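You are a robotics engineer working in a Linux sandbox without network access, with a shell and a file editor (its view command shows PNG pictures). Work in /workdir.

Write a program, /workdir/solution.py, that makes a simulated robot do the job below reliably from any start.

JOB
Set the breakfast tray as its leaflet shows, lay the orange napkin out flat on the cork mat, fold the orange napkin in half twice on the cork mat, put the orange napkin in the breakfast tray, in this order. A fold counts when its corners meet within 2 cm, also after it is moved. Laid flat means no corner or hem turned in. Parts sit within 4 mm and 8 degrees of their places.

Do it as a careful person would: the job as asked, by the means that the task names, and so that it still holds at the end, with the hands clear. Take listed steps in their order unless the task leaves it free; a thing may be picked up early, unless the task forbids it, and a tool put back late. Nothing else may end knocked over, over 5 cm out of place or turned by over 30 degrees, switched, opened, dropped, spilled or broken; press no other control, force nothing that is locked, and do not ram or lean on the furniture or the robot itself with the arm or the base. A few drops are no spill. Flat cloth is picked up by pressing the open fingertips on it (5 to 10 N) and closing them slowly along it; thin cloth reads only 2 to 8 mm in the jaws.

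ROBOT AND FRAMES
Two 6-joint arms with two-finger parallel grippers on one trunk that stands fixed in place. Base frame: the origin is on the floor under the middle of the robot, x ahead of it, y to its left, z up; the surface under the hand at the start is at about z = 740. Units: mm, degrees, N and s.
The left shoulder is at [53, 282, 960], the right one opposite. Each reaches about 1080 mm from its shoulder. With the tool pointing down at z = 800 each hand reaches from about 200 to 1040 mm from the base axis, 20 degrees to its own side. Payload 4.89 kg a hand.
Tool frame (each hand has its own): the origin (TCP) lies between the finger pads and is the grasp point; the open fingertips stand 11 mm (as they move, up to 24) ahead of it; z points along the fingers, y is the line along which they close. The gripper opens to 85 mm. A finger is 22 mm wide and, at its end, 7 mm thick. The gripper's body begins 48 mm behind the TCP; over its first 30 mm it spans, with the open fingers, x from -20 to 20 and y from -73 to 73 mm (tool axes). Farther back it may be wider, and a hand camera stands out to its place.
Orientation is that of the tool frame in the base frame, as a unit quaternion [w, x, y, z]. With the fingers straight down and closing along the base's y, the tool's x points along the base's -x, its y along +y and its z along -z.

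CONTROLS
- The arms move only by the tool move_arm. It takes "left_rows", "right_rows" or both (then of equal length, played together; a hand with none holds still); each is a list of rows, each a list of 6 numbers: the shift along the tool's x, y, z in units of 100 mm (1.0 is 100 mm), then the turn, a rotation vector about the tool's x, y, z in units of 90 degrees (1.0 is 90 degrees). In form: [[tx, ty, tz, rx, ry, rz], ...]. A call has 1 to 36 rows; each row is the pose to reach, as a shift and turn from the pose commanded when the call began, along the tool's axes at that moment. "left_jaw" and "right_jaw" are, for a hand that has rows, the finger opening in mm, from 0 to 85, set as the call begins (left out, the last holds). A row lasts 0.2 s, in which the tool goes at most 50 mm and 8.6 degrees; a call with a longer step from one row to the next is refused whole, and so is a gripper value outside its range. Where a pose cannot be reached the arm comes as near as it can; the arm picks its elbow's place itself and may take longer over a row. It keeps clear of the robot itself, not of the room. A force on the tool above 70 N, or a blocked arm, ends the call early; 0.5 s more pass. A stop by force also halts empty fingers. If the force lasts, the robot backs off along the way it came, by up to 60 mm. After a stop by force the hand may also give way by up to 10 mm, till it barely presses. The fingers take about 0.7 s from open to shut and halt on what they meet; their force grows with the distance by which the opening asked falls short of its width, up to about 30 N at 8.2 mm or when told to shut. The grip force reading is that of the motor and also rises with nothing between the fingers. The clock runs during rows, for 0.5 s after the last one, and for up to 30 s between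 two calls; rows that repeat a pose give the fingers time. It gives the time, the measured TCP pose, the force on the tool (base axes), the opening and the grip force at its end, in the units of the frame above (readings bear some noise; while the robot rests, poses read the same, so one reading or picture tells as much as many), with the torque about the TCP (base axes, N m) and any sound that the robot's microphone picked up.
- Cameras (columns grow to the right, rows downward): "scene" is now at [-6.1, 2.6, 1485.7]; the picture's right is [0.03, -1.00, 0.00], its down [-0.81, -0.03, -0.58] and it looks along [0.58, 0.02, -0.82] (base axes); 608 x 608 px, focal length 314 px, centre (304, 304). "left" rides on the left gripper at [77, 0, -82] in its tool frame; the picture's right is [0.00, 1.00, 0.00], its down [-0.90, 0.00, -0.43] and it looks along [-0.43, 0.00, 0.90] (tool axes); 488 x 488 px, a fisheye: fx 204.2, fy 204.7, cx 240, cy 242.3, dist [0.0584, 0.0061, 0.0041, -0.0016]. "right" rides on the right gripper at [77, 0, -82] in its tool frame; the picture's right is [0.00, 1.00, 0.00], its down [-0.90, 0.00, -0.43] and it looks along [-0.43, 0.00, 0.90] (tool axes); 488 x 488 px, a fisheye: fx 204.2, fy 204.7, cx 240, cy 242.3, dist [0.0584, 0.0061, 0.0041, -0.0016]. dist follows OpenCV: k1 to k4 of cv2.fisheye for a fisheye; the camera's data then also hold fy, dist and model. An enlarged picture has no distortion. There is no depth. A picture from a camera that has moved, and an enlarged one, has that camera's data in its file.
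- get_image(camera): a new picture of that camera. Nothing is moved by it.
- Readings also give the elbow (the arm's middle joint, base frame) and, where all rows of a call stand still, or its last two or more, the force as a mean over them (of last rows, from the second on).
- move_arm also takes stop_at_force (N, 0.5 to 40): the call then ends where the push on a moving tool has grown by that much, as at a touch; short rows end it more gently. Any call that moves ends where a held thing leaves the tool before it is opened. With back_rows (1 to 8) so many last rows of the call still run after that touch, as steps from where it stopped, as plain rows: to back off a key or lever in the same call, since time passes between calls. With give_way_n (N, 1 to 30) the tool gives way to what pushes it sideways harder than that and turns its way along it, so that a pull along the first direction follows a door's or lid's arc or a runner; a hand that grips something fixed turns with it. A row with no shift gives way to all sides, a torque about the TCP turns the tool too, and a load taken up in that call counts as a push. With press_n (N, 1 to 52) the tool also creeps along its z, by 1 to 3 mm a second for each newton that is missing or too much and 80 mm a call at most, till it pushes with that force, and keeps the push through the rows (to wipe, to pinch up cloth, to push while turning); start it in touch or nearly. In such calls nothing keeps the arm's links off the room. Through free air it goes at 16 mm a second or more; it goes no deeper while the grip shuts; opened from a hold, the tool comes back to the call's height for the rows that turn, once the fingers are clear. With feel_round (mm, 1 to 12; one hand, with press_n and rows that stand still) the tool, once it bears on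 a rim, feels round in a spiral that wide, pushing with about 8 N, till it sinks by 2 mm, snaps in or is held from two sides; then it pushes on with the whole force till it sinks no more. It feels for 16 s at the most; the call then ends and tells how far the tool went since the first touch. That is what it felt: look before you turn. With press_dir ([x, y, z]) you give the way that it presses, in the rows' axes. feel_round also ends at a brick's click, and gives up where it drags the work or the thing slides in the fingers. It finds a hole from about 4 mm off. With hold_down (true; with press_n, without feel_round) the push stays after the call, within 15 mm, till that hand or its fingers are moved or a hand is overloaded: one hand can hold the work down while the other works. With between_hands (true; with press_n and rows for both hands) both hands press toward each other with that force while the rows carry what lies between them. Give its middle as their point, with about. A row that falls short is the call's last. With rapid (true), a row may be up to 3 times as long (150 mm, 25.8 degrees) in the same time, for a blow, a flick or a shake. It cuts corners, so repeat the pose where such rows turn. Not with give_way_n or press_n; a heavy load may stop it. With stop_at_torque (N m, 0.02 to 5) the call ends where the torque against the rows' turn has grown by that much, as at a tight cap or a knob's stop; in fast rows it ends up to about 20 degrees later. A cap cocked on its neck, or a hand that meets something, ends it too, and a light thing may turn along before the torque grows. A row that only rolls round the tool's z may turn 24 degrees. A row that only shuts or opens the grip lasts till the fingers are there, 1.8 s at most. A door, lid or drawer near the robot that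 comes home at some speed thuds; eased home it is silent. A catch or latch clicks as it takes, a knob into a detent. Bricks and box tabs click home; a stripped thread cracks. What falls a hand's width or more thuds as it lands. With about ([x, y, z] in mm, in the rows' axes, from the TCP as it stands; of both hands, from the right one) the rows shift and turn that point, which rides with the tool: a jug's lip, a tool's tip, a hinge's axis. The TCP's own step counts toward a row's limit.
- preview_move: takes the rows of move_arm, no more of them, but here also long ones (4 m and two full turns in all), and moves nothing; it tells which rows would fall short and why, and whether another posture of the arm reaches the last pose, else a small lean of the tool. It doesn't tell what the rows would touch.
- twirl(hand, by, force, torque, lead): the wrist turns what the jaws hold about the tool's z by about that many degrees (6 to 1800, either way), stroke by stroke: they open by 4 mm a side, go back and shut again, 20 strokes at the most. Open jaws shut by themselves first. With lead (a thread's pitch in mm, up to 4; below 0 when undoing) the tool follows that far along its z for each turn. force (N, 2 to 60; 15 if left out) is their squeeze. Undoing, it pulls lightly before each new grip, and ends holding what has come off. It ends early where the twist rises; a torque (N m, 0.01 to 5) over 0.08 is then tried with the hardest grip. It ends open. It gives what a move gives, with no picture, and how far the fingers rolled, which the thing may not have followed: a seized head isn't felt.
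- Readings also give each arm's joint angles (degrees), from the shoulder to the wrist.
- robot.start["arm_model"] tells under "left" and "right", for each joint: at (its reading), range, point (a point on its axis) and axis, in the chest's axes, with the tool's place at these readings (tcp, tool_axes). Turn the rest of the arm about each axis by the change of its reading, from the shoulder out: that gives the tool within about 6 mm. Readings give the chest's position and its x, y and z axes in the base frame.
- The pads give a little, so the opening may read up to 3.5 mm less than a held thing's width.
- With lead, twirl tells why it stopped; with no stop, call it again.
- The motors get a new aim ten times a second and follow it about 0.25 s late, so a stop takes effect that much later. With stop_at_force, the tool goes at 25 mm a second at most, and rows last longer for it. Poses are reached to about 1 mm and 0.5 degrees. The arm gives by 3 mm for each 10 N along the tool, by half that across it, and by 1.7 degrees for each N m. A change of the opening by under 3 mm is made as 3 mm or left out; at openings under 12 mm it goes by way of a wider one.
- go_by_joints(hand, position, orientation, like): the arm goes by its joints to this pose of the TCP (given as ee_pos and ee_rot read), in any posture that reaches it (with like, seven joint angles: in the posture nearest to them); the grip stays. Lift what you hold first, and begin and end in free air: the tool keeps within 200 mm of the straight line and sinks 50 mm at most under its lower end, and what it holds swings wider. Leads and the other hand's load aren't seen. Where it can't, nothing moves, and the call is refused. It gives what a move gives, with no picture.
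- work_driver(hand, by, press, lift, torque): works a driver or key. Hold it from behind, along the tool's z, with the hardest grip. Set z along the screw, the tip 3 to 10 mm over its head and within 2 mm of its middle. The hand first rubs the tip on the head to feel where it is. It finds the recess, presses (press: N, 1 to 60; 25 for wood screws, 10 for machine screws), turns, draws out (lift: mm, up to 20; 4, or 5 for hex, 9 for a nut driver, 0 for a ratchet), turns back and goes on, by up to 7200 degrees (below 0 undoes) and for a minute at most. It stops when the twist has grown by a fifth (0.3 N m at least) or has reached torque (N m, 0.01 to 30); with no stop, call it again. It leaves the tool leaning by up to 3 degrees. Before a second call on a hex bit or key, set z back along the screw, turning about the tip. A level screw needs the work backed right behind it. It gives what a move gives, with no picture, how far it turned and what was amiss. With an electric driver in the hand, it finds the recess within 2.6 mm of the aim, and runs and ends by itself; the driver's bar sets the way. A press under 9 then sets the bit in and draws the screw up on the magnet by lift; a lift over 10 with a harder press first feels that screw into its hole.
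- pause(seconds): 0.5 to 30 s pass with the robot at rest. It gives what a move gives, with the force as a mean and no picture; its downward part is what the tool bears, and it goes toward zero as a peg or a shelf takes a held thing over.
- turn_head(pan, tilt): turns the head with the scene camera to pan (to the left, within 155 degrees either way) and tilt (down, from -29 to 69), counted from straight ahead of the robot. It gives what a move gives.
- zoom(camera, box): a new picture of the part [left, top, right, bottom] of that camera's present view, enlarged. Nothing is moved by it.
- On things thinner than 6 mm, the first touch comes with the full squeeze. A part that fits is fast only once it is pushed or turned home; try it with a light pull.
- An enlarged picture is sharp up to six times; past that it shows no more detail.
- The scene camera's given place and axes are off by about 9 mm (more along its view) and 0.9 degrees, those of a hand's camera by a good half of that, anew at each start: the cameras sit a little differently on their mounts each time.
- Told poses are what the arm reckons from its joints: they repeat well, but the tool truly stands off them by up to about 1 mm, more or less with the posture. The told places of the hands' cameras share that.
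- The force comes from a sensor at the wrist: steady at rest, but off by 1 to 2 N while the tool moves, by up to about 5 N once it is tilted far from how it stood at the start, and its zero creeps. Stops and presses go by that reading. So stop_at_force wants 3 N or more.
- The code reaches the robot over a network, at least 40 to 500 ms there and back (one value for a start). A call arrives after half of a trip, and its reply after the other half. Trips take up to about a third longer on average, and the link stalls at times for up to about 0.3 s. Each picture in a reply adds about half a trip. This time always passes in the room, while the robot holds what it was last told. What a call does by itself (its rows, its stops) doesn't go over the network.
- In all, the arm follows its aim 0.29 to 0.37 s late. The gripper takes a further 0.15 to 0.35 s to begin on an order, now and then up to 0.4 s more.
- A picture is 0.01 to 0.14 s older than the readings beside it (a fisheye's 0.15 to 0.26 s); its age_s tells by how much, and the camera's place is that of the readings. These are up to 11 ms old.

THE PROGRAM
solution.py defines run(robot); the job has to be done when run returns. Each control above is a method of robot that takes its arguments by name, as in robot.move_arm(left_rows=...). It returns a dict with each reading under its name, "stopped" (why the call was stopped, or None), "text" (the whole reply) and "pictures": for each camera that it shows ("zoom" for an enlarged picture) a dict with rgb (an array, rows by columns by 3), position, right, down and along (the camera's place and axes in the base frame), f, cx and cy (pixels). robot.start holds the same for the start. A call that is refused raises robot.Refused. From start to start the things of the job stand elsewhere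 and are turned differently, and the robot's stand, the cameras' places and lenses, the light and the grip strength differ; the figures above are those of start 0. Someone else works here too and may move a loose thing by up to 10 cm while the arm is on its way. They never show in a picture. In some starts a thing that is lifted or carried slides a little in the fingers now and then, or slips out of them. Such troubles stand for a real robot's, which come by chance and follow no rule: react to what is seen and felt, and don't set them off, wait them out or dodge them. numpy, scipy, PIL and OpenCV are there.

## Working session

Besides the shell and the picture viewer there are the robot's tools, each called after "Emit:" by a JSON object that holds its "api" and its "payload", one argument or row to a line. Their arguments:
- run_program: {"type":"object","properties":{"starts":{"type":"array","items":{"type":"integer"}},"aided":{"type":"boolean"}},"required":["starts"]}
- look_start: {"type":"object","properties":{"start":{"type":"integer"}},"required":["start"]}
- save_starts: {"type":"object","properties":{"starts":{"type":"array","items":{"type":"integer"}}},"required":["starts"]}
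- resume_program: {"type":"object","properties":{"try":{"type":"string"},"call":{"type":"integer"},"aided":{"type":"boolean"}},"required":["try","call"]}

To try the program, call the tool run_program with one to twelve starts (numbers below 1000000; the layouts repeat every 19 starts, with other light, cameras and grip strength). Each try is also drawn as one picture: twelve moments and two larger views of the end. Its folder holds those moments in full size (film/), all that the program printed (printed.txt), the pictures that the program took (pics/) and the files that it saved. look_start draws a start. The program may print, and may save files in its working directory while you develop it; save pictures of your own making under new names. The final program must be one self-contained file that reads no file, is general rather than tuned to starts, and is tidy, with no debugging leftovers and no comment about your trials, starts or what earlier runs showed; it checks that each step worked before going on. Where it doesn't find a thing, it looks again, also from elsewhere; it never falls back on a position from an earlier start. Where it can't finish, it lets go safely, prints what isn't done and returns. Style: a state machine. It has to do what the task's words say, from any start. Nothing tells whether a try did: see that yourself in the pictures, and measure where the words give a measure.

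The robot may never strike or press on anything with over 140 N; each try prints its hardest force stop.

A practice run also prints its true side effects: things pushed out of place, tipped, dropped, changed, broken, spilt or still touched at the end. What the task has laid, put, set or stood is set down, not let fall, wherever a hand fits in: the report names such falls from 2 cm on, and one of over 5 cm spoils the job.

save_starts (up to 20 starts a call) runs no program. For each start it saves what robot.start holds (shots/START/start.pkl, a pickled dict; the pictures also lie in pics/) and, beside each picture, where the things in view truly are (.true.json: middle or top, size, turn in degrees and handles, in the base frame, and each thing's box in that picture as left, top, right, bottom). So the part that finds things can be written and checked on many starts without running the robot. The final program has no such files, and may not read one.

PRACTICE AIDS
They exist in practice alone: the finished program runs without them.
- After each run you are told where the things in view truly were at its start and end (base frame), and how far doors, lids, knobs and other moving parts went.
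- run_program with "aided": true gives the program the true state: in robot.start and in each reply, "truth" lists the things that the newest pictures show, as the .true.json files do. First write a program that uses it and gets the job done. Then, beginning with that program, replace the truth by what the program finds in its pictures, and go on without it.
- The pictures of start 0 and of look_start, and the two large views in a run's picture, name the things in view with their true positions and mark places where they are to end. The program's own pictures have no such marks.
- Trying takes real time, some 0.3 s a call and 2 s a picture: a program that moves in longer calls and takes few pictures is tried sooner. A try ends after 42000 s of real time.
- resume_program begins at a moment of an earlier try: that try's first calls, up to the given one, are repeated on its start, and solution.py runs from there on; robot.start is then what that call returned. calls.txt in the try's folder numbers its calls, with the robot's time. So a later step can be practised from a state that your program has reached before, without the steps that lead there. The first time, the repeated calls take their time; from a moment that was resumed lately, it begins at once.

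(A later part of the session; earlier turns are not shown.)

```bash
cd /workdir && ls && ls dev keep && wc -l dev/p*.py
```

```text
__pycache__
cr.py
dev
dr.py
ed.py
ex
f2.py
fd.py
fl.py
keep
lg
mf
mk
mont.py
mx
pics
pn.py
rs
runs
shots
sm.py
solution.py
st
start0
story
sv.py
dev:
dbg.py
e1.py
e10.py
e2.py
e3.py
e4.py
e5.py
e6.py
e7.py
e8.py
e9.py
lp.py
old_p7.txt
old_p7b.txt
old_p7c.txt
old_p7d.txt
old_p7e.txt
old_p7f.txt
old_p7g.txt
old_p7h.txt
old_p7i.txt
p1_base.py
p2_see.py
p3_parts.py
p4_cloth.py
p5_body.py
p6_tray.py
p7_napkin.py
p9_main.py
res.py
t1.py
t10.py
t11.py
t12.py
t13.py
t14.py
t15.py
t16.py
t17.py
t18.py
t19.py
t2.py
t3.py
t4.py
t5.py
t6.py
t7.py
t8.py
t9.py
tl.py
xlib.py
xs.py

keep:
dev053
  180 dev/p1_base.py
  133 dev/p2_see.py
  205 dev/p3_parts.py
  121 dev/p4_cloth.py
  210 dev/p5_body.py
  316 dev/p6_tray.py
  552 dev/p7_napkin.py
   11 dev/p9_main.py
 1728 total
```

```bash
cd /workdir && cat dev/p1_base.py dev/p2_see.py
```

```text
"""Sets the breakfast tray, then spreads, folds and serves the napkin.

Lengths are in mm, angles in degrees, and places in the robot's base frame.
"""
import itertools
from collections import Counter, namedtuple

import cv2
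import numpy as np
from scipy.optimize import least_squares
from scipy.spatial.transform import Rotation

UP = np.array([0.0, 0.0, 1.0])
SIDE = {"left": 1, "right": -1}
OTHER = {"left": "right", "right": "left"}

TABLE_Z = 740.0
MAT_SIZE = (380.0, 380.0, 3.0)
TRAY_SIZE = (240.0, 330.0, 24.0)
MAT_Z = TABLE_Z + MAT_SIZE[2]
TRAY_FLOOR_Z = TABLE_Z + 6.0
TRAY_RIM_Z = TABLE_Z + TRAY_SIZE[2]

Pose = namedtuple("Pose", "p R")
# tip: where the fingertips are; slant: how far the fingers point to the left of the heading `yaw`.
Hold = namedtuple("Hold", "tip yaw slant", defaults=(0.0,))


# ---------------------------------------------------------------- geometry

def vec(*values):
    return np.array(values, float)


def norm(v):
    return np.linalg.norm(v, axis=-1)


def unit(v):
    return v / np.maximum(norm(v), 1e-9)[..., None]


def at_height(p, z):
    return vec(p[0], p[1], z)


def level(v):
    return at_height(v, 0.0)


def heading(angle):
    a = np.radians(angle)
    return np.stack([np.cos(a), np.sin(a), np.zeros_like(a)], -1)


def bearing(v):
    return np.degrees(np.arctan2(v[..., 1], v[..., 0]))


def wrap(angle, period=360.0):
    return (angle + period / 2) % period - period / 2


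def spin(axis, angle):
    return Rotation.from_rotvec(unit(axis) * np.radians(angle)).as_matrix()


def tool_down(yaw, tilt=0.0):
    """Fingers down, or tilted toward the heading `yaw`; they close across it, with the camera behind."""
    return Rotation.from_euler("ZY", (yaw, 180.0 - tilt), degrees=True).as_matrix()


def circle(centre, radius, count=24):
    return centre + radius * heading(np.arange(count) * 360.0 / count)


class Slab:
    """A box that lies on the table; `ahead` and `left` are its own axes."""

    def __init__(self, size, x, y, yaw):
        self.size, self.place, self.yaw = size, vec(x, y, yaw), yaw
        self.centre = vec(x, y, TABLE_Z)
        self.ahead, self.left = heading(yaw), heading(yaw + 90.0)

    def point(self, ahead, left, z=TABLE_Z):
        return at_height(self.centre + ahead * self.ahead + left * self.left, z)

    def local(self, points):
        return (points - self.centre) @ np.column_stack([self.ahead, self.left])

    def outside_by(self, points):
        return (np.abs(self.local(points)) - vec(*self.size[:2]) / 2).max(-1)

    def vertices(self):
        a, b, h = self.size
        return np.array([self.point(i * a / 2, j * b / 2, TABLE_Z + k * h)
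                         for i in (-1, 1) for j in (-1, 1) for k in (0, 1)])


# ----------------------------------------------------------------- cameras

class View:
    """A picture with its camera; `error` (shift, turn) corrects the camera's told place."""

    def __init__(self, picture, error=(0.0,) * 6):
        self.picture, self.rgb = picture, picture["rgb"]
        told = np.column_stack([picture["right"], picture["down"], picture["along"]])
        self.position = picture["position"] + told @ error[:3]
        self.axes = told @ Rotation.from_rotvec(np.radians(error[3:])).as_matrix()
        self.focal = vec(picture["f"], picture.get("fy", picture["f"]))
        self.middle = vec(picture["cx"], picture["cy"])
        self.dist = picture.get("dist")

    def _bent(self, angle):
        return angle * np.polyval(np.r_[self.dist[::-1], 1.0], angle ** 2)

    def project(self, points):
        q = (points - self.position) @ self.axes
        if self.dist is None:
            return self.middle + self.focal * q[..., :2] / np.maximum(q[..., 2:], 1.0)
        angle = np.arctan2(norm(q[..., :2]), q[..., 2])
        return self.middle + self.focal * unit(q[..., :2]) * self._bent(angle)[..., None]

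    def slopes(self, pixels):
        q = (pixels - self.middle) / self.focal
        if self.dist is None:
            return q
        angles = np.linspace(0.0, 1.5, 300)
        return unit(q) * np.tan(np.interp(norm(q), self._bent(angles), angles))[..., None]

    def on_plane(self, pixels, z):
        rays = self.slopes(pixels) @ self.axes[:, :2].T + self.axes[:, 2]
        return self.position + rays * ((z - self.position[2]) / rays[..., 2:])

    def pixels_per_mm(self, z):
        """The scale, in the picture's middle, of things at this height."""
        return self.focal[0] * self.axes[2, 2] / (z - self.position[2])

    def holds(self, pixels, margin=2):
        return np.all((pixels >= margin) & (pixels < len(self.rgb) - margin), -1)

    def shows(self, points, margin=2):
        return self.holds(self.project(points), margin)

    def sample(self, image, points):
        return sample(image, self.project(points))

    def zoom_box(self, points):
        """The square of this view whose enlargement frames the points most tightly."""
        size = len(self.rgb)
        wanted = self.slopes(np.clip(self.project(points), 1, size - 1))
        centres = np.arange(8, size, 6)
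        x, y, half = (g.ravel() for g in np.meshgrid(centres, centres, np.arange(20, size // 2, 5)))
        fits = (np.minimum(x, y) >= half) & (np.maximum(x, y) + half <= size)
        boxes = np.column_stack([x - half, y - half, x + half, y + half])[fits]
        corners = self.slopes(boxes[:, [[0, 1], [2, 1], [0, 3], [2, 3]]])
        low, high = corners.min(1), corners.max(1)
        centre, span = (low + high) / 2, (high - low).max(1) / 2
        needed = np.maximum(wanted.max(0) - centre, centre - wanted.min(0)).max(1)
        return boxes[np.argmin(span + 20 * np.maximum(needed - span, 0))].tolist()


def sample(image, pixels):
    grid = np.float32(pixels if pixels.ndim == 3 else pixels[None])
    values = cv2.remap(image, grid[..., 0], grid[..., 1], cv2.INTER_LINEAR)
    return values if pixels.ndim == 3 else values[0]


class Plan:
    """A square grid on a level plane, to look at a picture from straight above."""

    def __init__(self, centre, half, step=1.0):
        self.origin, self.step = centre - vec(half, half, 0), step
        cells = np.arange(int(2 * half / step) + 1)
        self.points = self.point(np.stack(np.meshgrid(cells, cells), -1))

    def point(self, cells):
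        return self.origin + self.step * (np.asarray(cells, float) @ np.eye(2, 3))


# ----------------------------------------------------- colours and outlines

class Colours:
    """A picture's colours, with the cast of its grey surfaces taken out."""

    def __init__(self, rgb):
        image = cv2.GaussianBlur(np.float32(rgb), (0, 0), 0.8)
        high, low = image.max(-1), image.min(-1)
        grey = image[(high - low < 0.22 * high) & (high > 60) & (high < 245)]
        if len(grey) > 2000:
            image /= np.median(grey / grey.mean(1, keepdims=True), axis=0)
        self.hue, self.saturation, self.value = cv2.split(cv2.cvtColor(image, cv2.COLOR_RGB2HSV))
        self.image, self.light, self.warmth = image, image.mean(-1), image[..., 0] - image[..., 2]

    def mask(self, low_hue, high_hue, saturation):
        in_range = (self.hue - low_hue) % 360 < high_hue - low_hue
        return np.uint8(in_range & (self.saturation > saturation) & (self.value > 25))


def disc(radius):
    return cv2.getStructuringElement(cv2.MORPH_ELLIPSE, (2 * int(radius) + 1,) * 2)


def outlines(mask):
    found, _ = cv2.findContours(mask, cv2.RETR_EXTERNAL, cv2.CHAIN_APPROX_NONE)
    return sorted(found, key=cv2.contourArea, reverse=True)


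def match_edges(view, image, vertices, reach, spacing=3.0):
    """Finds where `image` falls off within `reach` of a convex body's outline, its shaded foot left out.

    Gives the outline points as weights on the vertices, their outward normals,
    the matching pixels, and the share of the outline that was matched.
    """
    pixels = view.project(vertices)
    hull = cv2.convexHull(np.float32(pixels), returnPoints=False).ravel()
    weights, normals = [], []
    for a, b in zip(hull, np.roll(hull, -1)):
        side = pixels[b] - pixels[a]
        count = int(np.clip(norm(side) / spacing, 1, 120))
        part = np.zeros((count, len(vertices)))
        part[:, b] = (np.arange(count) + 0.5) / count
        part[:, a] = 1 - part[:, b]
        normal = unit(vec(side[1], -side[0]))
        weights.append(part)
        normals.append(np.tile(normal * np.sign(normal @ (pixels[a] - pixels.mean(0))), (count, 1)))
    weights, normals = np.vstack(weights), np.vstack(normals)
    start = view.project(weights @ vertices)
    reach = max(1.5, reach * view.pixels_per_mm(vertices[:, 2].max()))
    steps = np.arange(-reach - 1, reach + 1.1, 0.5)
    fall = -np.gradient(sample(image, start[:, None] + steps[:, None] * normals[:, None]), axis=1)
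    best = np.argmax(fall[:, 1:-1], axis=1) + 1
    before, peak, after = (fall[np.arange(len(best)), best + k] for k in (-1, 0, 1))
    offset = steps[best] + 0.25 * (after - before) / np.maximum(2 * peak - before - after, 1e-6)
    found = start + offset[:, None] * normals
    heights = weights @ vertices[:, 2]
    clear = (heights > vertices[:, 2].max() - 4) | (heights > TABLE_Z + 20)
    good = clear & (peak > 1.5) & (peak >= np.maximum(before, after)) & view.holds(found, 4)
    return weights[good], normals[good], found[good], good.sum() / max(clear.sum(), 1)


def fit_outlines(model, start, spread, reaches):
    """Fits parameters so that the bodies of model(x) = [(view, image, vertices)] meet their edges.

    `spread` is how far each parameter is expected to stray from `start`.
    Gives the parameters and, for each body, the share of its outline that was seen.
    """
    x = start
    for reach in reaches:
        matches = [match_edges(*body, reach) for body in model(x)]

        def residuals(y):
            gaps = [np.sum((view.project(weights @ vertices) - pixels) * normals, 1)
                    for (view, _, vertices), (weights, normals, pixels, _) in zip(model(y), matches)]
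            gaps = np.concatenate(gaps)
            soft = max(0.5, reach / 2)
            return np.r_[gaps / (1 + (gaps / soft) ** 2) ** 0.4, 2.0 * (y - start) / spread]

        x = least_squares(residuals, x, x_scale=spread, max_nfev=12).x
    return x, [match_edges(*body, 0.7)[3] for body in model(x)]


# ------------------------------------------------------------ mat and tray

def find_slab(view, size, around, facing):
    """The wood- or cork-coloured rectangle of this size that the view shows, or None."""
    plan = Plan(at_height(around, TABLE_Z + size[2] / 2), 800, 3.0)
    mask = view.sample(Colours(view.rgb).mask(20, 50, 0.3), plan.points)
    mask = cv2.morphologyEx(cv2.morphologyEx(mask, cv2.MORPH_CLOSE, disc(1)), cv2.MORPH_OPEN, disc(11))
    best, least = None, 0.2
    for outline in outlines(mask):
        cell, sides, angle = cv2.minAreaRect(outline)
        if cv2.contourArea(outline) < 0.7 * sides[0] * sides[1]:
            continue
        yaw = facing + wrap(angle - facing, 90.0)
        if abs(wrap(yaw - angle, 180.0)) > 45:
            sides = sides[::-1]
        misfit = np.abs(np.log(vec(*sides) * plan.step / size[:2])).max()
        if misfit < least:
            best, least = Slab(size, *plan.point(cell)[:2], yaw), misfit
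    return best


def refine_slab(view, slab, reaches=(12, 4, 1.5)):
    """The slab fitted to its edges in the view, and the share of them that was seen."""
    warmth = Colours(view.rgb).warmth
    place, seen = fit_outlines(lambda x: [(view, warmth, Slab(slab.size, *x).vertices())],
                               slab.place, vec(30, 30, 8), reaches)
    return Slab(slab.size, *place), seen[0]


def calibrate(pictures, mat, tray):
    """Fits the cameras' mounting errors and both slabs to pictures [(camera, picture)].

    Gives the errors by camera, the mat, the tray, and how much of the worse seen outline was matched.
    """
    cameras = sorted({camera for camera, _ in pictures})
    warmths = [Colours(picture["rgb"]).warmth for _, picture in pictures]

    def unpack(x):
        return dict(zip(cameras, x[6:].reshape(-1, 6))), Slab(MAT_SIZE, *x[:3]), Slab(TRAY_SIZE, *x[3:6])

    def model(x):
        errors, *slabs = unpack(x)
        views = [View(picture, errors[camera]) for camera, picture in pictures]
        return [(view, warmth, slab.vertices()) for view, warmth in zip(views, warmths) for slab in slabs]

    start = np.r_[mat.place, tray.place, np.zeros(6 * len(cameras))]
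    spread = np.r_[(30, 30, 5) * 2, (5, 5, 7, 0.6, 0.6, 0.6) * len(cameras)]
    x, seen = fit_outlines(model, start, spread, (22, 14, 7, 3, 1.5, 1))
    return (*unpack(x), min(max(seen[0::2]), max(seen[1::2])))
```

```bash
cd /workdir && cat dev/p3_parts.py
```

```text
# ------------------------------------------------------------------- parts

# tips: the fingertips' height over the part's foot; hole: its place along the rack;
# seat: the height of its foot over the tray's floor. The order is the leaflet's.
Part = namedtuple("Part", "name kind tips hole seat")
PARTS = (
    Part("egg cup", "cup", 26.0, 81.0, 0.0),
    Part("boiled egg", "egg", 23.0, 81.0, 24.0),
    Part("jam jar", "jar", 22.0, 23.0, 0.0),
    Part("salt pot", "pot", 25.0, -31.0, 0.0),
    Part("pepper pot", "pot", 25.0, -83.5, 0.0),
)
RACK_LINE = -119.5
RACK_DEPTH = 10.0

# mark: the height of the round feature by which a thing is found; hues: that feature's colour;
# profile: (radius, height) along its body; pitch: how far its top points down when it lies on its side.
Shape = namedtuple("Shape", "radius height mark hues profile pitch")
EGG_PROFILE = [(20.4 * np.sin(a) * (1 + 0.04 * np.cos(a)), 27.0 * (1 - np.cos(a))) for a in np.linspace(0, np.pi, 21)]
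SHAPES = {
    "cup": Shape(24.0, 46.0, 46.0, (195, 235, 0.35), ((21, 0), (21, 3), (8, 8), (8, 14), (20, 26), (24, 46)), -4),
    "egg": Shape(20.4, 54.0, 27.0, (19, 31.5, 0.25), EGG_PROFILE, 22),
    "jar": Shape(19.5, 45.0, 45.0, (43, 58, 0.3), ((19, 0), (19.5, 45)), 0),
    "pot": Shape(16.0, 56.0, 56.0, None, ((16, 0), (16, 50), (11, 56)), 0),
}
CAP_HOLES_RADIUS = 5.6

Thing = namedtuple("Thing", "kind foot")


def seat_of(part, tray):
    return tray.point(part.hole, RACK_LINE, TRAY_FLOOR_Z + part.seat)


def feature_vertices(kind, foot):
    """The egg's shell, or the top rim of any other thing."""
    shape = SHAPES[kind]
    rim = [(shape.radius, shape.height), (shape.radius, shape.height - (7 if kind == "jar" else 1))]
    profile = shape.profile if kind == "egg" else rim
    return np.vstack([circle(foot + z * UP, radius, 36) for radius, z in profile])


def band_kernel(inner, outer, step):
    cells = np.arange(-int(outer / step), int(outer / step) + 1) * step
    radius = np.hypot(*np.meshgrid(cells, cells))
    band = np.float32((radius >= inner) & (radius <= outer))
    return band / band.sum()


def band_mean(image, inner, outer, step):
    return cv2.filter2D(np.float32(image), -1, band_kernel(inner, outer, step))


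def peaks(score, plan, least, count):
    """The best few places of a score map, at least 25 mm apart."""
    score = score.copy()
    for _ in range(count):
        _, best, _, cell = cv2.minMaxLoc(score)
        if best < least:
            return
        yield plan.point(cell)
        cv2.circle(score, cell, int(25 / plan.step), 0, -1)


def feature_image(colours, kind):
    if kind == "jar":
        return colours.image[..., 1] - colours.image[..., 2]
    return -colours.warmth if kind == "cup" else colours.warmth


def fit_coloured(view, colours, kind, foot):
    """The exact foot of a cup, egg or jar that stands at about this place, or None."""
    image, nearer = feature_image(colours, kind), unit(view.position - foot - SHAPES[kind].mark * UP)
    x, seen = fit_outlines(lambda x: [(view, image, feature_vertices(kind, foot + level(x) + x[2] * nearer))],
                           np.zeros(3), vec(10, 10, 3), (5, 2, 0.7))
    return foot + level(x) if seen[0] > 0.6 and abs(x[2]) < 22 else None


def blobs(view, colours, shape, around, half):
    """The feet, on the level of `around`, of round patches with the shape's size and colour."""
    plan = Plan(around + shape.mark * UP, half, 2.0)
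    mask = view.sample(colours.mask(*shape.hues), plan.points)
    score = (band_mean(mask, 0, 0.9 * shape.radius, plan.step)
             - band_mean(mask, 1.25 * shape.radius, 1.7 * shape.radius, plan.step))
    return [at_height(place, around[2]) for place in peaks(score, plan, 0.55, 3)]


def find_coloured(view, colours, kind, around, half):
    """The foot of the cup, egg or jar that stands on the level of `around`, or None."""
    feet = (fit_coloured(view, colours, kind, foot) for foot in blobs(view, colours, SHAPES[kind], around, half))
    return next((foot for foot in feet if foot is not None), None)


def silhouette(view, shape, middle, way, count=60):
    """The outline of a thing that lies with its foot toward the bearing `way`, as seen on its middle's level.

    Gives the outline's offsets from the middle, and the bearings of its normals.
    """
    rings = np.array([circle((z - shape.height / 2) * UP, radius) for radius, z in shape.profile])
    rings = middle + rings @ spin(heading(90), 90 + shape.pitch) @ spin(UP, -way)
    seen = view.on_plane(view.project(rings), middle[2]) - middle
    mask = np.zeros((401, 401), np.uint8)
    for pair in zip(seen, seen[1:]):
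        cv2.fillConvexPoly(mask, cv2.convexHull(np.int32(np.round(4 * np.vstack(pair)[:, :2] + 200))), 1)
    outline = outlines(mask)[0][:, 0] / 4 - 50
    marks = np.arange(count) * len(outline) // count
    return outline[marks], bearing(outline[(marks + 6) % len(outline)] - outline[marks - 6]) + 90


def find_fallen(view, kind, around, half, block=25):
    """The best match for a thing on its side near `around`: (share of its outline seen, middle, way of its foot)."""
    shape, margin = SHAPES[kind], block + 51
    plan = Plan(around + shape.radius * UP, half + margin)
    top = np.log(view.sample(Colours(view.rgb).image, plan.points) + 20)
    slopes = np.stack(np.gradient(top, axis=(1, 0)), -1)
    steep = [norm(slopes @ heading(turn)[:2]) for turn in range(0, 180, 15)]
    edges = [cv2.blur(cv2.dilate(np.clip((steep[k] - steep[k - 6]) / 0.04, 0, 1), disc(1)), (2, 2)) for k in range(12)]

    def match(cell, way):
        offsets, normals = silhouette(view, shape, plan.point(cell), way)
        score = np.mean([edges[int(round(normal / 15)) % 12][y:y + 2 * block + 1, x:x + 2 * block + 1]
                         for (x, y), normal in zip(np.int32(np.round(offsets + cell - block)), normals)], axis=0)
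        _, best, _, shift = cv2.minMaxLoc(score)
        return best, plan.point(cell + np.subtract(shift, block)), way

    cells = margin + np.linspace(block, 2 * half - block, -(-half // block)).astype(int)
    options = itertools.product(np.array(list(itertools.product(cells, cells))), range(0, 360, 10))
    return max(itertools.starmap(match, options), key=lambda option: option[0])


def find_pots(view, colours, around, half):
    """The feet of the pots on the level of `around`, known by the six holes in their caps."""
    shade, rim = -np.log(colours.light + 30), circle(np.zeros(3), CAP_HOLES_RADIUS, 48)
    plan = Plan(around + SHAPES["pot"].mark * UP, half, 0.6)
    top = view.sample(shade, plan.points)

    def hole_depths(rings):
        rings = np.reshape(rings, (6, 8, *np.shape(rings[0])))
        return rings - np.roll(rings, 4, axis=1)

    shifts = np.int32(np.round(-rim[:, :2] / plan.step))
    score = hole_depths([np.roll(top, shift, axis=(1, 0)) for shift in shifts]).min(0).max(0)
    feet = []
    for place in peaks(score, plan, 0.06, 6):
        centres = Plan(place, 1.0, 0.1).points.reshape(-1, 3)
        holes = hole_depths(view.sample(shade, rim[:, None] + centres))
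        phase, centre = np.unravel_index(np.argmax(holes.mean(0)), holes.shape[1:])
        depths = holes[:, phase, centre]
        if depths.min() > max(0.075, 0.55 * depths.mean()):
            feet.append(at_height(centres[centre], around[2]))
    return feet[:2]


def find_things(view, around, half, kinds=tuple(SHAPES)):
    """The things that stand upright on the level of `around`, within `half` of it."""
    colours = Colours(view.rgb)
    things = []
    for kind in kinds:
        feet = (find_pots(view, colours, around, half) if kind == "pot"
                else [find_coloured(view, colours, kind, around, half)])
        things += [Thing(kind, foot) for foot in feet if foot is not None]
    return things


def nearest(things, kind, place, within):
    """The foot of the thing of this kind that is nearest to `place`, or None."""
    feet = [thing.foot for thing in things if thing.kind == kind and norm(level(thing.foot - place)) < within]
    return min(feet, key=lambda foot: norm(foot - place), default=None)


def stands_at(view, kind, place):
    colours = Colours(view.rgb)
    feet = find_pots(view, colours, place, 30) if kind == "pot" else [fit_coloured(view, colours, kind, place)]
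    return any(foot is not None and norm(foot - place) < 3.5 for foot in feet)


def triangulate(sightings):
    """The point nearest to the rays [(view, a point on the ray)]."""
    rays = [unit(point - view.position) for view, point in sightings]
    across = [np.eye(3) - np.outer(ray, ray) for ray in rays]
    return np.linalg.solve(sum(across), sum(a @ point for a, (_, point) in zip(across, sightings)))


def paleness(view, foot):
    """How light the side of a pot looks beside the table around it."""
    light = Colours(view.rgb).light
    facing = bearing(view.position - foot)
    wall = [foot + SHAPES["pot"].radius * heading(facing + turn) + z * UP
            for turn in range(-30, 31, 10) for z in range(8, 33, 4)]
    table = np.percentile(view.sample(light, circle(foot, 45)), 65)
    return float(np.median(view.sample(light, np.array(wall))) / table)


def room(points, things):
    """The least gap between the points and the things, seen from above."""
    return min((norm((points - thing.foot)[:, :2]).min() - SHAPES[thing.kind].radius for thing in things), default=99)


def finger_room(foot, yaw, opening, others, tray):
    """The least gap between the open fingers around `foot` and the other things or the tray's rim."""
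    marks = np.array([foot + a * heading(yaw) + side * (opening / 2 + b) * heading(yaw + 90.0)
                      for a in (-11, 0, 11) for b in (0, 13) for side in (-1, 1)])
    return min(room(marks, others), np.abs(tray.outside_by(marks) + 4).min() + 2)
```

```bash
cd /workdir && cat dev/p5_body.py
```

```text
# ------------------------------------------------------------------- robot

ROW_SECONDS = 0.2
ROW_TURN = 8.0
CALL_ROWS = 36
TRAVEL_SPEED = 230.0
JOINT_RANGE = vec((-165, 165), (-90, 107), (16, 152), (-60, 268), (25, 155), (-170, 170))


def shoulder(hand):
    return vec(60.0, 420.0 * SIDE[hand], 960.0)


def tip_length(opening):
    """How far the fingertips stand ahead of the TCP."""
    return np.sqrt(57.15 ** 2 - (opening / 2 - 5.8) ** 2) - 32.8


def wrist_of(hand, pose):
    """The heading of the arm's plane, the last link's direction, and the joint where that link begins."""
    offset, knuckle, tool = 134.0, 100.0, 242.0
    wrist = pose.p - tool * pose.R[:, 2] - shoulder(hand)
    swing = bearing(wrist) + SIDE[hand] * np.degrees(np.arcsin(offset / max(norm(wrist[:2]), offset)))
    link = unit(np.cross(pose.R[:, 2], heading(swing + 90.0)))
    return swing, link, wrist - knuckle * link


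def joint_angles(hand, pose):
    """The arm's angles for a pose with the elbow up, or None beyond its reach."""
    upper, fore = 425.0, 392.0
    x, z = pose.R[:, 0], pose.R[:, 2]
    swing, link, joint = wrist_of(hand, pose)
    out, hinge = heading(swing), heading(swing + 90.0)
    bend = ((joint @ out) ** 2 + joint[2] ** 2 - upper ** 2 - fore ** 2) / (2 * upper * fore)
    if abs(bend) > 1:
        return None
    elbow = np.arccos(bend)
    lift = np.arctan2(joint @ out, joint[2]) - np.arctan2(fore * np.sin(elbow), upper + fore * bend)
    pitch = lift + elbow + np.arctan2(link[2], link @ out)
    roll = SIDE[hand] * np.arctan2(np.cross(link, x) @ z, -link @ x)
    return np.r_[-SIDE[hand] * swing, np.degrees([lift, elbow, pitch, np.arccos(z @ hinge), roll])]


def reaches(hand, pose):
    angles = joint_angles(hand, pose)
    return angles is not None and bool(np.all((angles > JOINT_RANGE[:, 0]) & (angles < JOINT_RANGE[:, 1])))


def clear_of_trunk(hand, pose):
    """Whether the wrist keeps off the robot's chest and shoulders, and its first joint off the waist."""
    wrist = level(pose.p - 242.0 * pose.R[:, 2])
    ahead, _, above = np.maximum(shoulder(hand) + wrist_of(hand, pose)[2] - vec(161, 0, 800), 0)
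    return (wrist[0] > 197 and all(norm(wrist - vec(53, 282 * side, 0)) > 225 for side in SIDE.values())
            and np.hypot(ahead, above) > 66)


def within_reach(hand, pose):
    """The pose, shifted toward a comfortable distance from the shoulder as far as needed."""
    easy = at_height(shoulder(hand) + 550 * unit(level(pose.p - shoulder(hand))), pose.p[2])
    shifted = (Pose(pose.p + share * (easy - pose.p), pose.R) for share in np.linspace(0, 1, 60))
    return next((option for option in shifted if reaches(hand, option)), pose)


def strain(hand, tip):
    """How far a place for the fingertips lies outside the hand's easy reach."""
    arm = tip + 250 * UP - shoulder(hand)
    return max(0.0, norm(arm) - 860, 340 - norm(level(arm)))


def leaning(hand, hold, opening=0.0, level_tips=False):
    """The most upright pose that brings the fingertips to `hold`."""
    outward = bearing(hold.tip - shoulder(hand))
    yaw = np.clip(hold.yaw, *(outward + 10 * SIDE[hand] + vec(-158, 158)))
    if level_tips:
        outward += wrap(yaw - outward, 180.0)
    wanted = spin(heading(yaw), hold.slant) @ tool_down(yaw)
    leans = range(0, 76, 2) if norm(level(hold.tip - shoulder(hand))) > 550 else sorted(range(-34, 76, 2), key=abs)
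    turns = (spin(heading(outward - 90), lean) @ wanted for lean in leans)
    poses = [Pose(hold.tip - tip_length(opening) * R[:, 2], R) for R in turns]
    return next((pose for pose in poses if reaches(hand, pose)), None) or within_reach(hand, poses[21])


def between(a, b, share):
    turn = Rotation.from_matrix(a.R.T @ b.R).as_rotvec()
    return Pose(a.p + share * (b.p - a.p), a.R @ Rotation.from_rotvec(share * turn).as_matrix())


def turn_between(a, b):
    return np.degrees(Rotation.from_matrix(a.R.T @ b.R).magnitude())


def yaw_of(pose):
    return bearing(pose.R[:, 1]) - 90.0


class Body:
    """The robot's arms and cameras, in base-frame poses."""

    def __init__(self, robot):
        self.robot, self.readings = robot, robot.start
        self.errors = {camera: np.zeros(6) for camera in ("scene", *SIDE)}
        self.full_views = {}

    def pose(self, hand):
        w, x, y, z = self.readings[hand + "_ee_rot"]
        return Pose(vec(*self.readings[hand + "_ee_pos"]), Rotation.from_quat([x, y, z, w]).as_matrix())

    def opening(self, hand):
        return self.readings[hand + "_opening"]

    def force(self, hand):
        return vec(*self.readings[hand + "_ft_force"])

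    def felt_slip(self):
        return "left the tool" in (self.readings["stopped"] or "")

    def fingertips(self, hand):
        pose = self.pose(hand)
        return pose.p + tip_length(self.opening(hand)) * pose.R[:, 2]

    def shifted(self, hand, shift):
        pose = self.pose(hand)
        return Pose(pose.p + shift, pose.R)

    def raised(self, hand, z):
        return within_reach(hand, self.shifted(hand, max(z - self.pose(hand).p[2], 0) * UP))

    def _call(self, rows, jaws, **options):
        for hand in rows:
            options[hand + "_rows"] = np.asarray(rows[hand]).tolist()
            if jaws is not None:
                options[hand + "_jaw"] = float(jaws)
        self.readings = self.robot.move_arm(**options)
        return self.readings["stopped"] is None

    def nudge(self, shifts, rows=1, jaws=None, **options):
        """Shifts hands by {hand: vector} from where they were last told to be."""
        ends = {hand: np.r_[shift @ self.pose(hand).R / 100, 0, 0, 0] for hand, shift in shifts.items()}
        return self._call({hand: np.linspace(0, end, rows + 1)[1:] for hand, end in ends.items()}, jaws, **options)

    def stay(self, hands, rows=1, jaws=None, **options):
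        return self.nudge(dict.fromkeys(hands, np.zeros(3)), rows, jaws, **options)

    def move(self, paths, speed=TRAVEL_SPEED, jaws=None, settle=0, **options):
        """Takes hands through {hand: [poses]} in step with each other; tells whether they arrived."""
        steps = [{hand: self.pose(hand) for hand in paths}]
        for k in range(max(map(len, paths.values()))):
            legs = {hand: (steps[-1][hand], path[min(k, len(path) - 1)]) for hand, path in paths.items()}
            count = max(max(norm(b.p - a.p) / (speed * ROW_SECONDS), turn_between(a, b) / ROW_TURN)
                        for a, b in legs.values())
            steps += [{hand: between(*leg, share) for hand, leg in legs.items()}
                      for share in np.linspace(0, 1, int(count) + 2)[1:]]
        steps = steps[1:] + steps[-1:] * settle
        while steps:
            rows = {hand: self._rows(hand, [step[hand] for step in steps[:CALL_ROWS]]) for hand in paths}
            count = min(map(len, rows.values()))
            if not self._call({hand: rows[hand][:count] for hand in paths}, jaws, **options):
                return False
            if any(norm(self.pose(hand).p - aim.p) > 12 for hand, aim in steps[count - 1].items()):
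                return False
            steps, jaws = steps[count - 1:] if count < len(steps) else [], None
        return True

    def _rows(self, hand, poses):
        """The poses as rows, up to where their turn nears half a revolution."""
        now = self.pose(hand)
        rows = (np.r_[(pose.p - now.p) @ now.R / 100, Rotation.from_matrix(now.R.T @ pose.R).as_rotvec() * 2 / np.pi]
                for pose in poses)
        return list(itertools.takewhile(lambda row: norm(row[3:]) < 1.9, rows))

    def route(self, hand, goal, height):
        """A way to `goal` that stays above `height` and turns the wrist through its middle."""
        start = self.raised(hand, height)
        over = within_reach(hand, Pose(at_height(goal.p, max(height, goal.p[2])), goal.R))
        middle = (start.p + over.p) / 2
        outward = bearing(middle - shoulder(hand)) + 12 * SIDE[hand]
        yaws = [wrap(yaw_of(pose) - outward) for pose in (start, over)]
        halfway = (Pose(middle, tool_down(outward + np.mean(yaws))) if abs(yaws[0] - yaws[1]) > 150
                   else between(start, over, 0.5))
        return [start, within_reach(hand, halfway), over, goal]

    def travel(self, goals, height, **options):
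        return self.move({hand: self.route(hand, goal, height) for hand, goal in goals.items()}, **options)

    def turn_head(self, pan, tilt):
        self.readings = self.robot.turn_head(pan=float(pan), tilt=float(tilt))
        self.full_views.pop("scene", None)

    def look(self, camera):
        picture = self.robot.get_image(camera=camera)["pictures"][camera]
        self.full_views[camera] = picture, self.pose(camera) if camera in SIDE else None
        return View(picture, self.errors[camera])

    def zoom(self, camera, points):
        """An enlarged view that frames the points."""
        if camera not in self.full_views:
            self.look(camera)
        picture, then = self.full_views[camera]
        if then is not None:
            now = self.pose(camera)
            points = then.p + (points - now.p) @ now.R @ then.R.T
        box = View(picture, self.errors[camera]).zoom_box(points)
        return View(self.robot.zoom(camera=camera, box=box)["pictures"]["zoom"], self.errors[camera])


def camera_over(hand, point, yaw):
    """The pose, at the point's height, that puts the hand's camera straight above the point."""
    return within_reach(hand, Pose(point + 77.0 * heading(yaw), tool_down(yaw)))
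```

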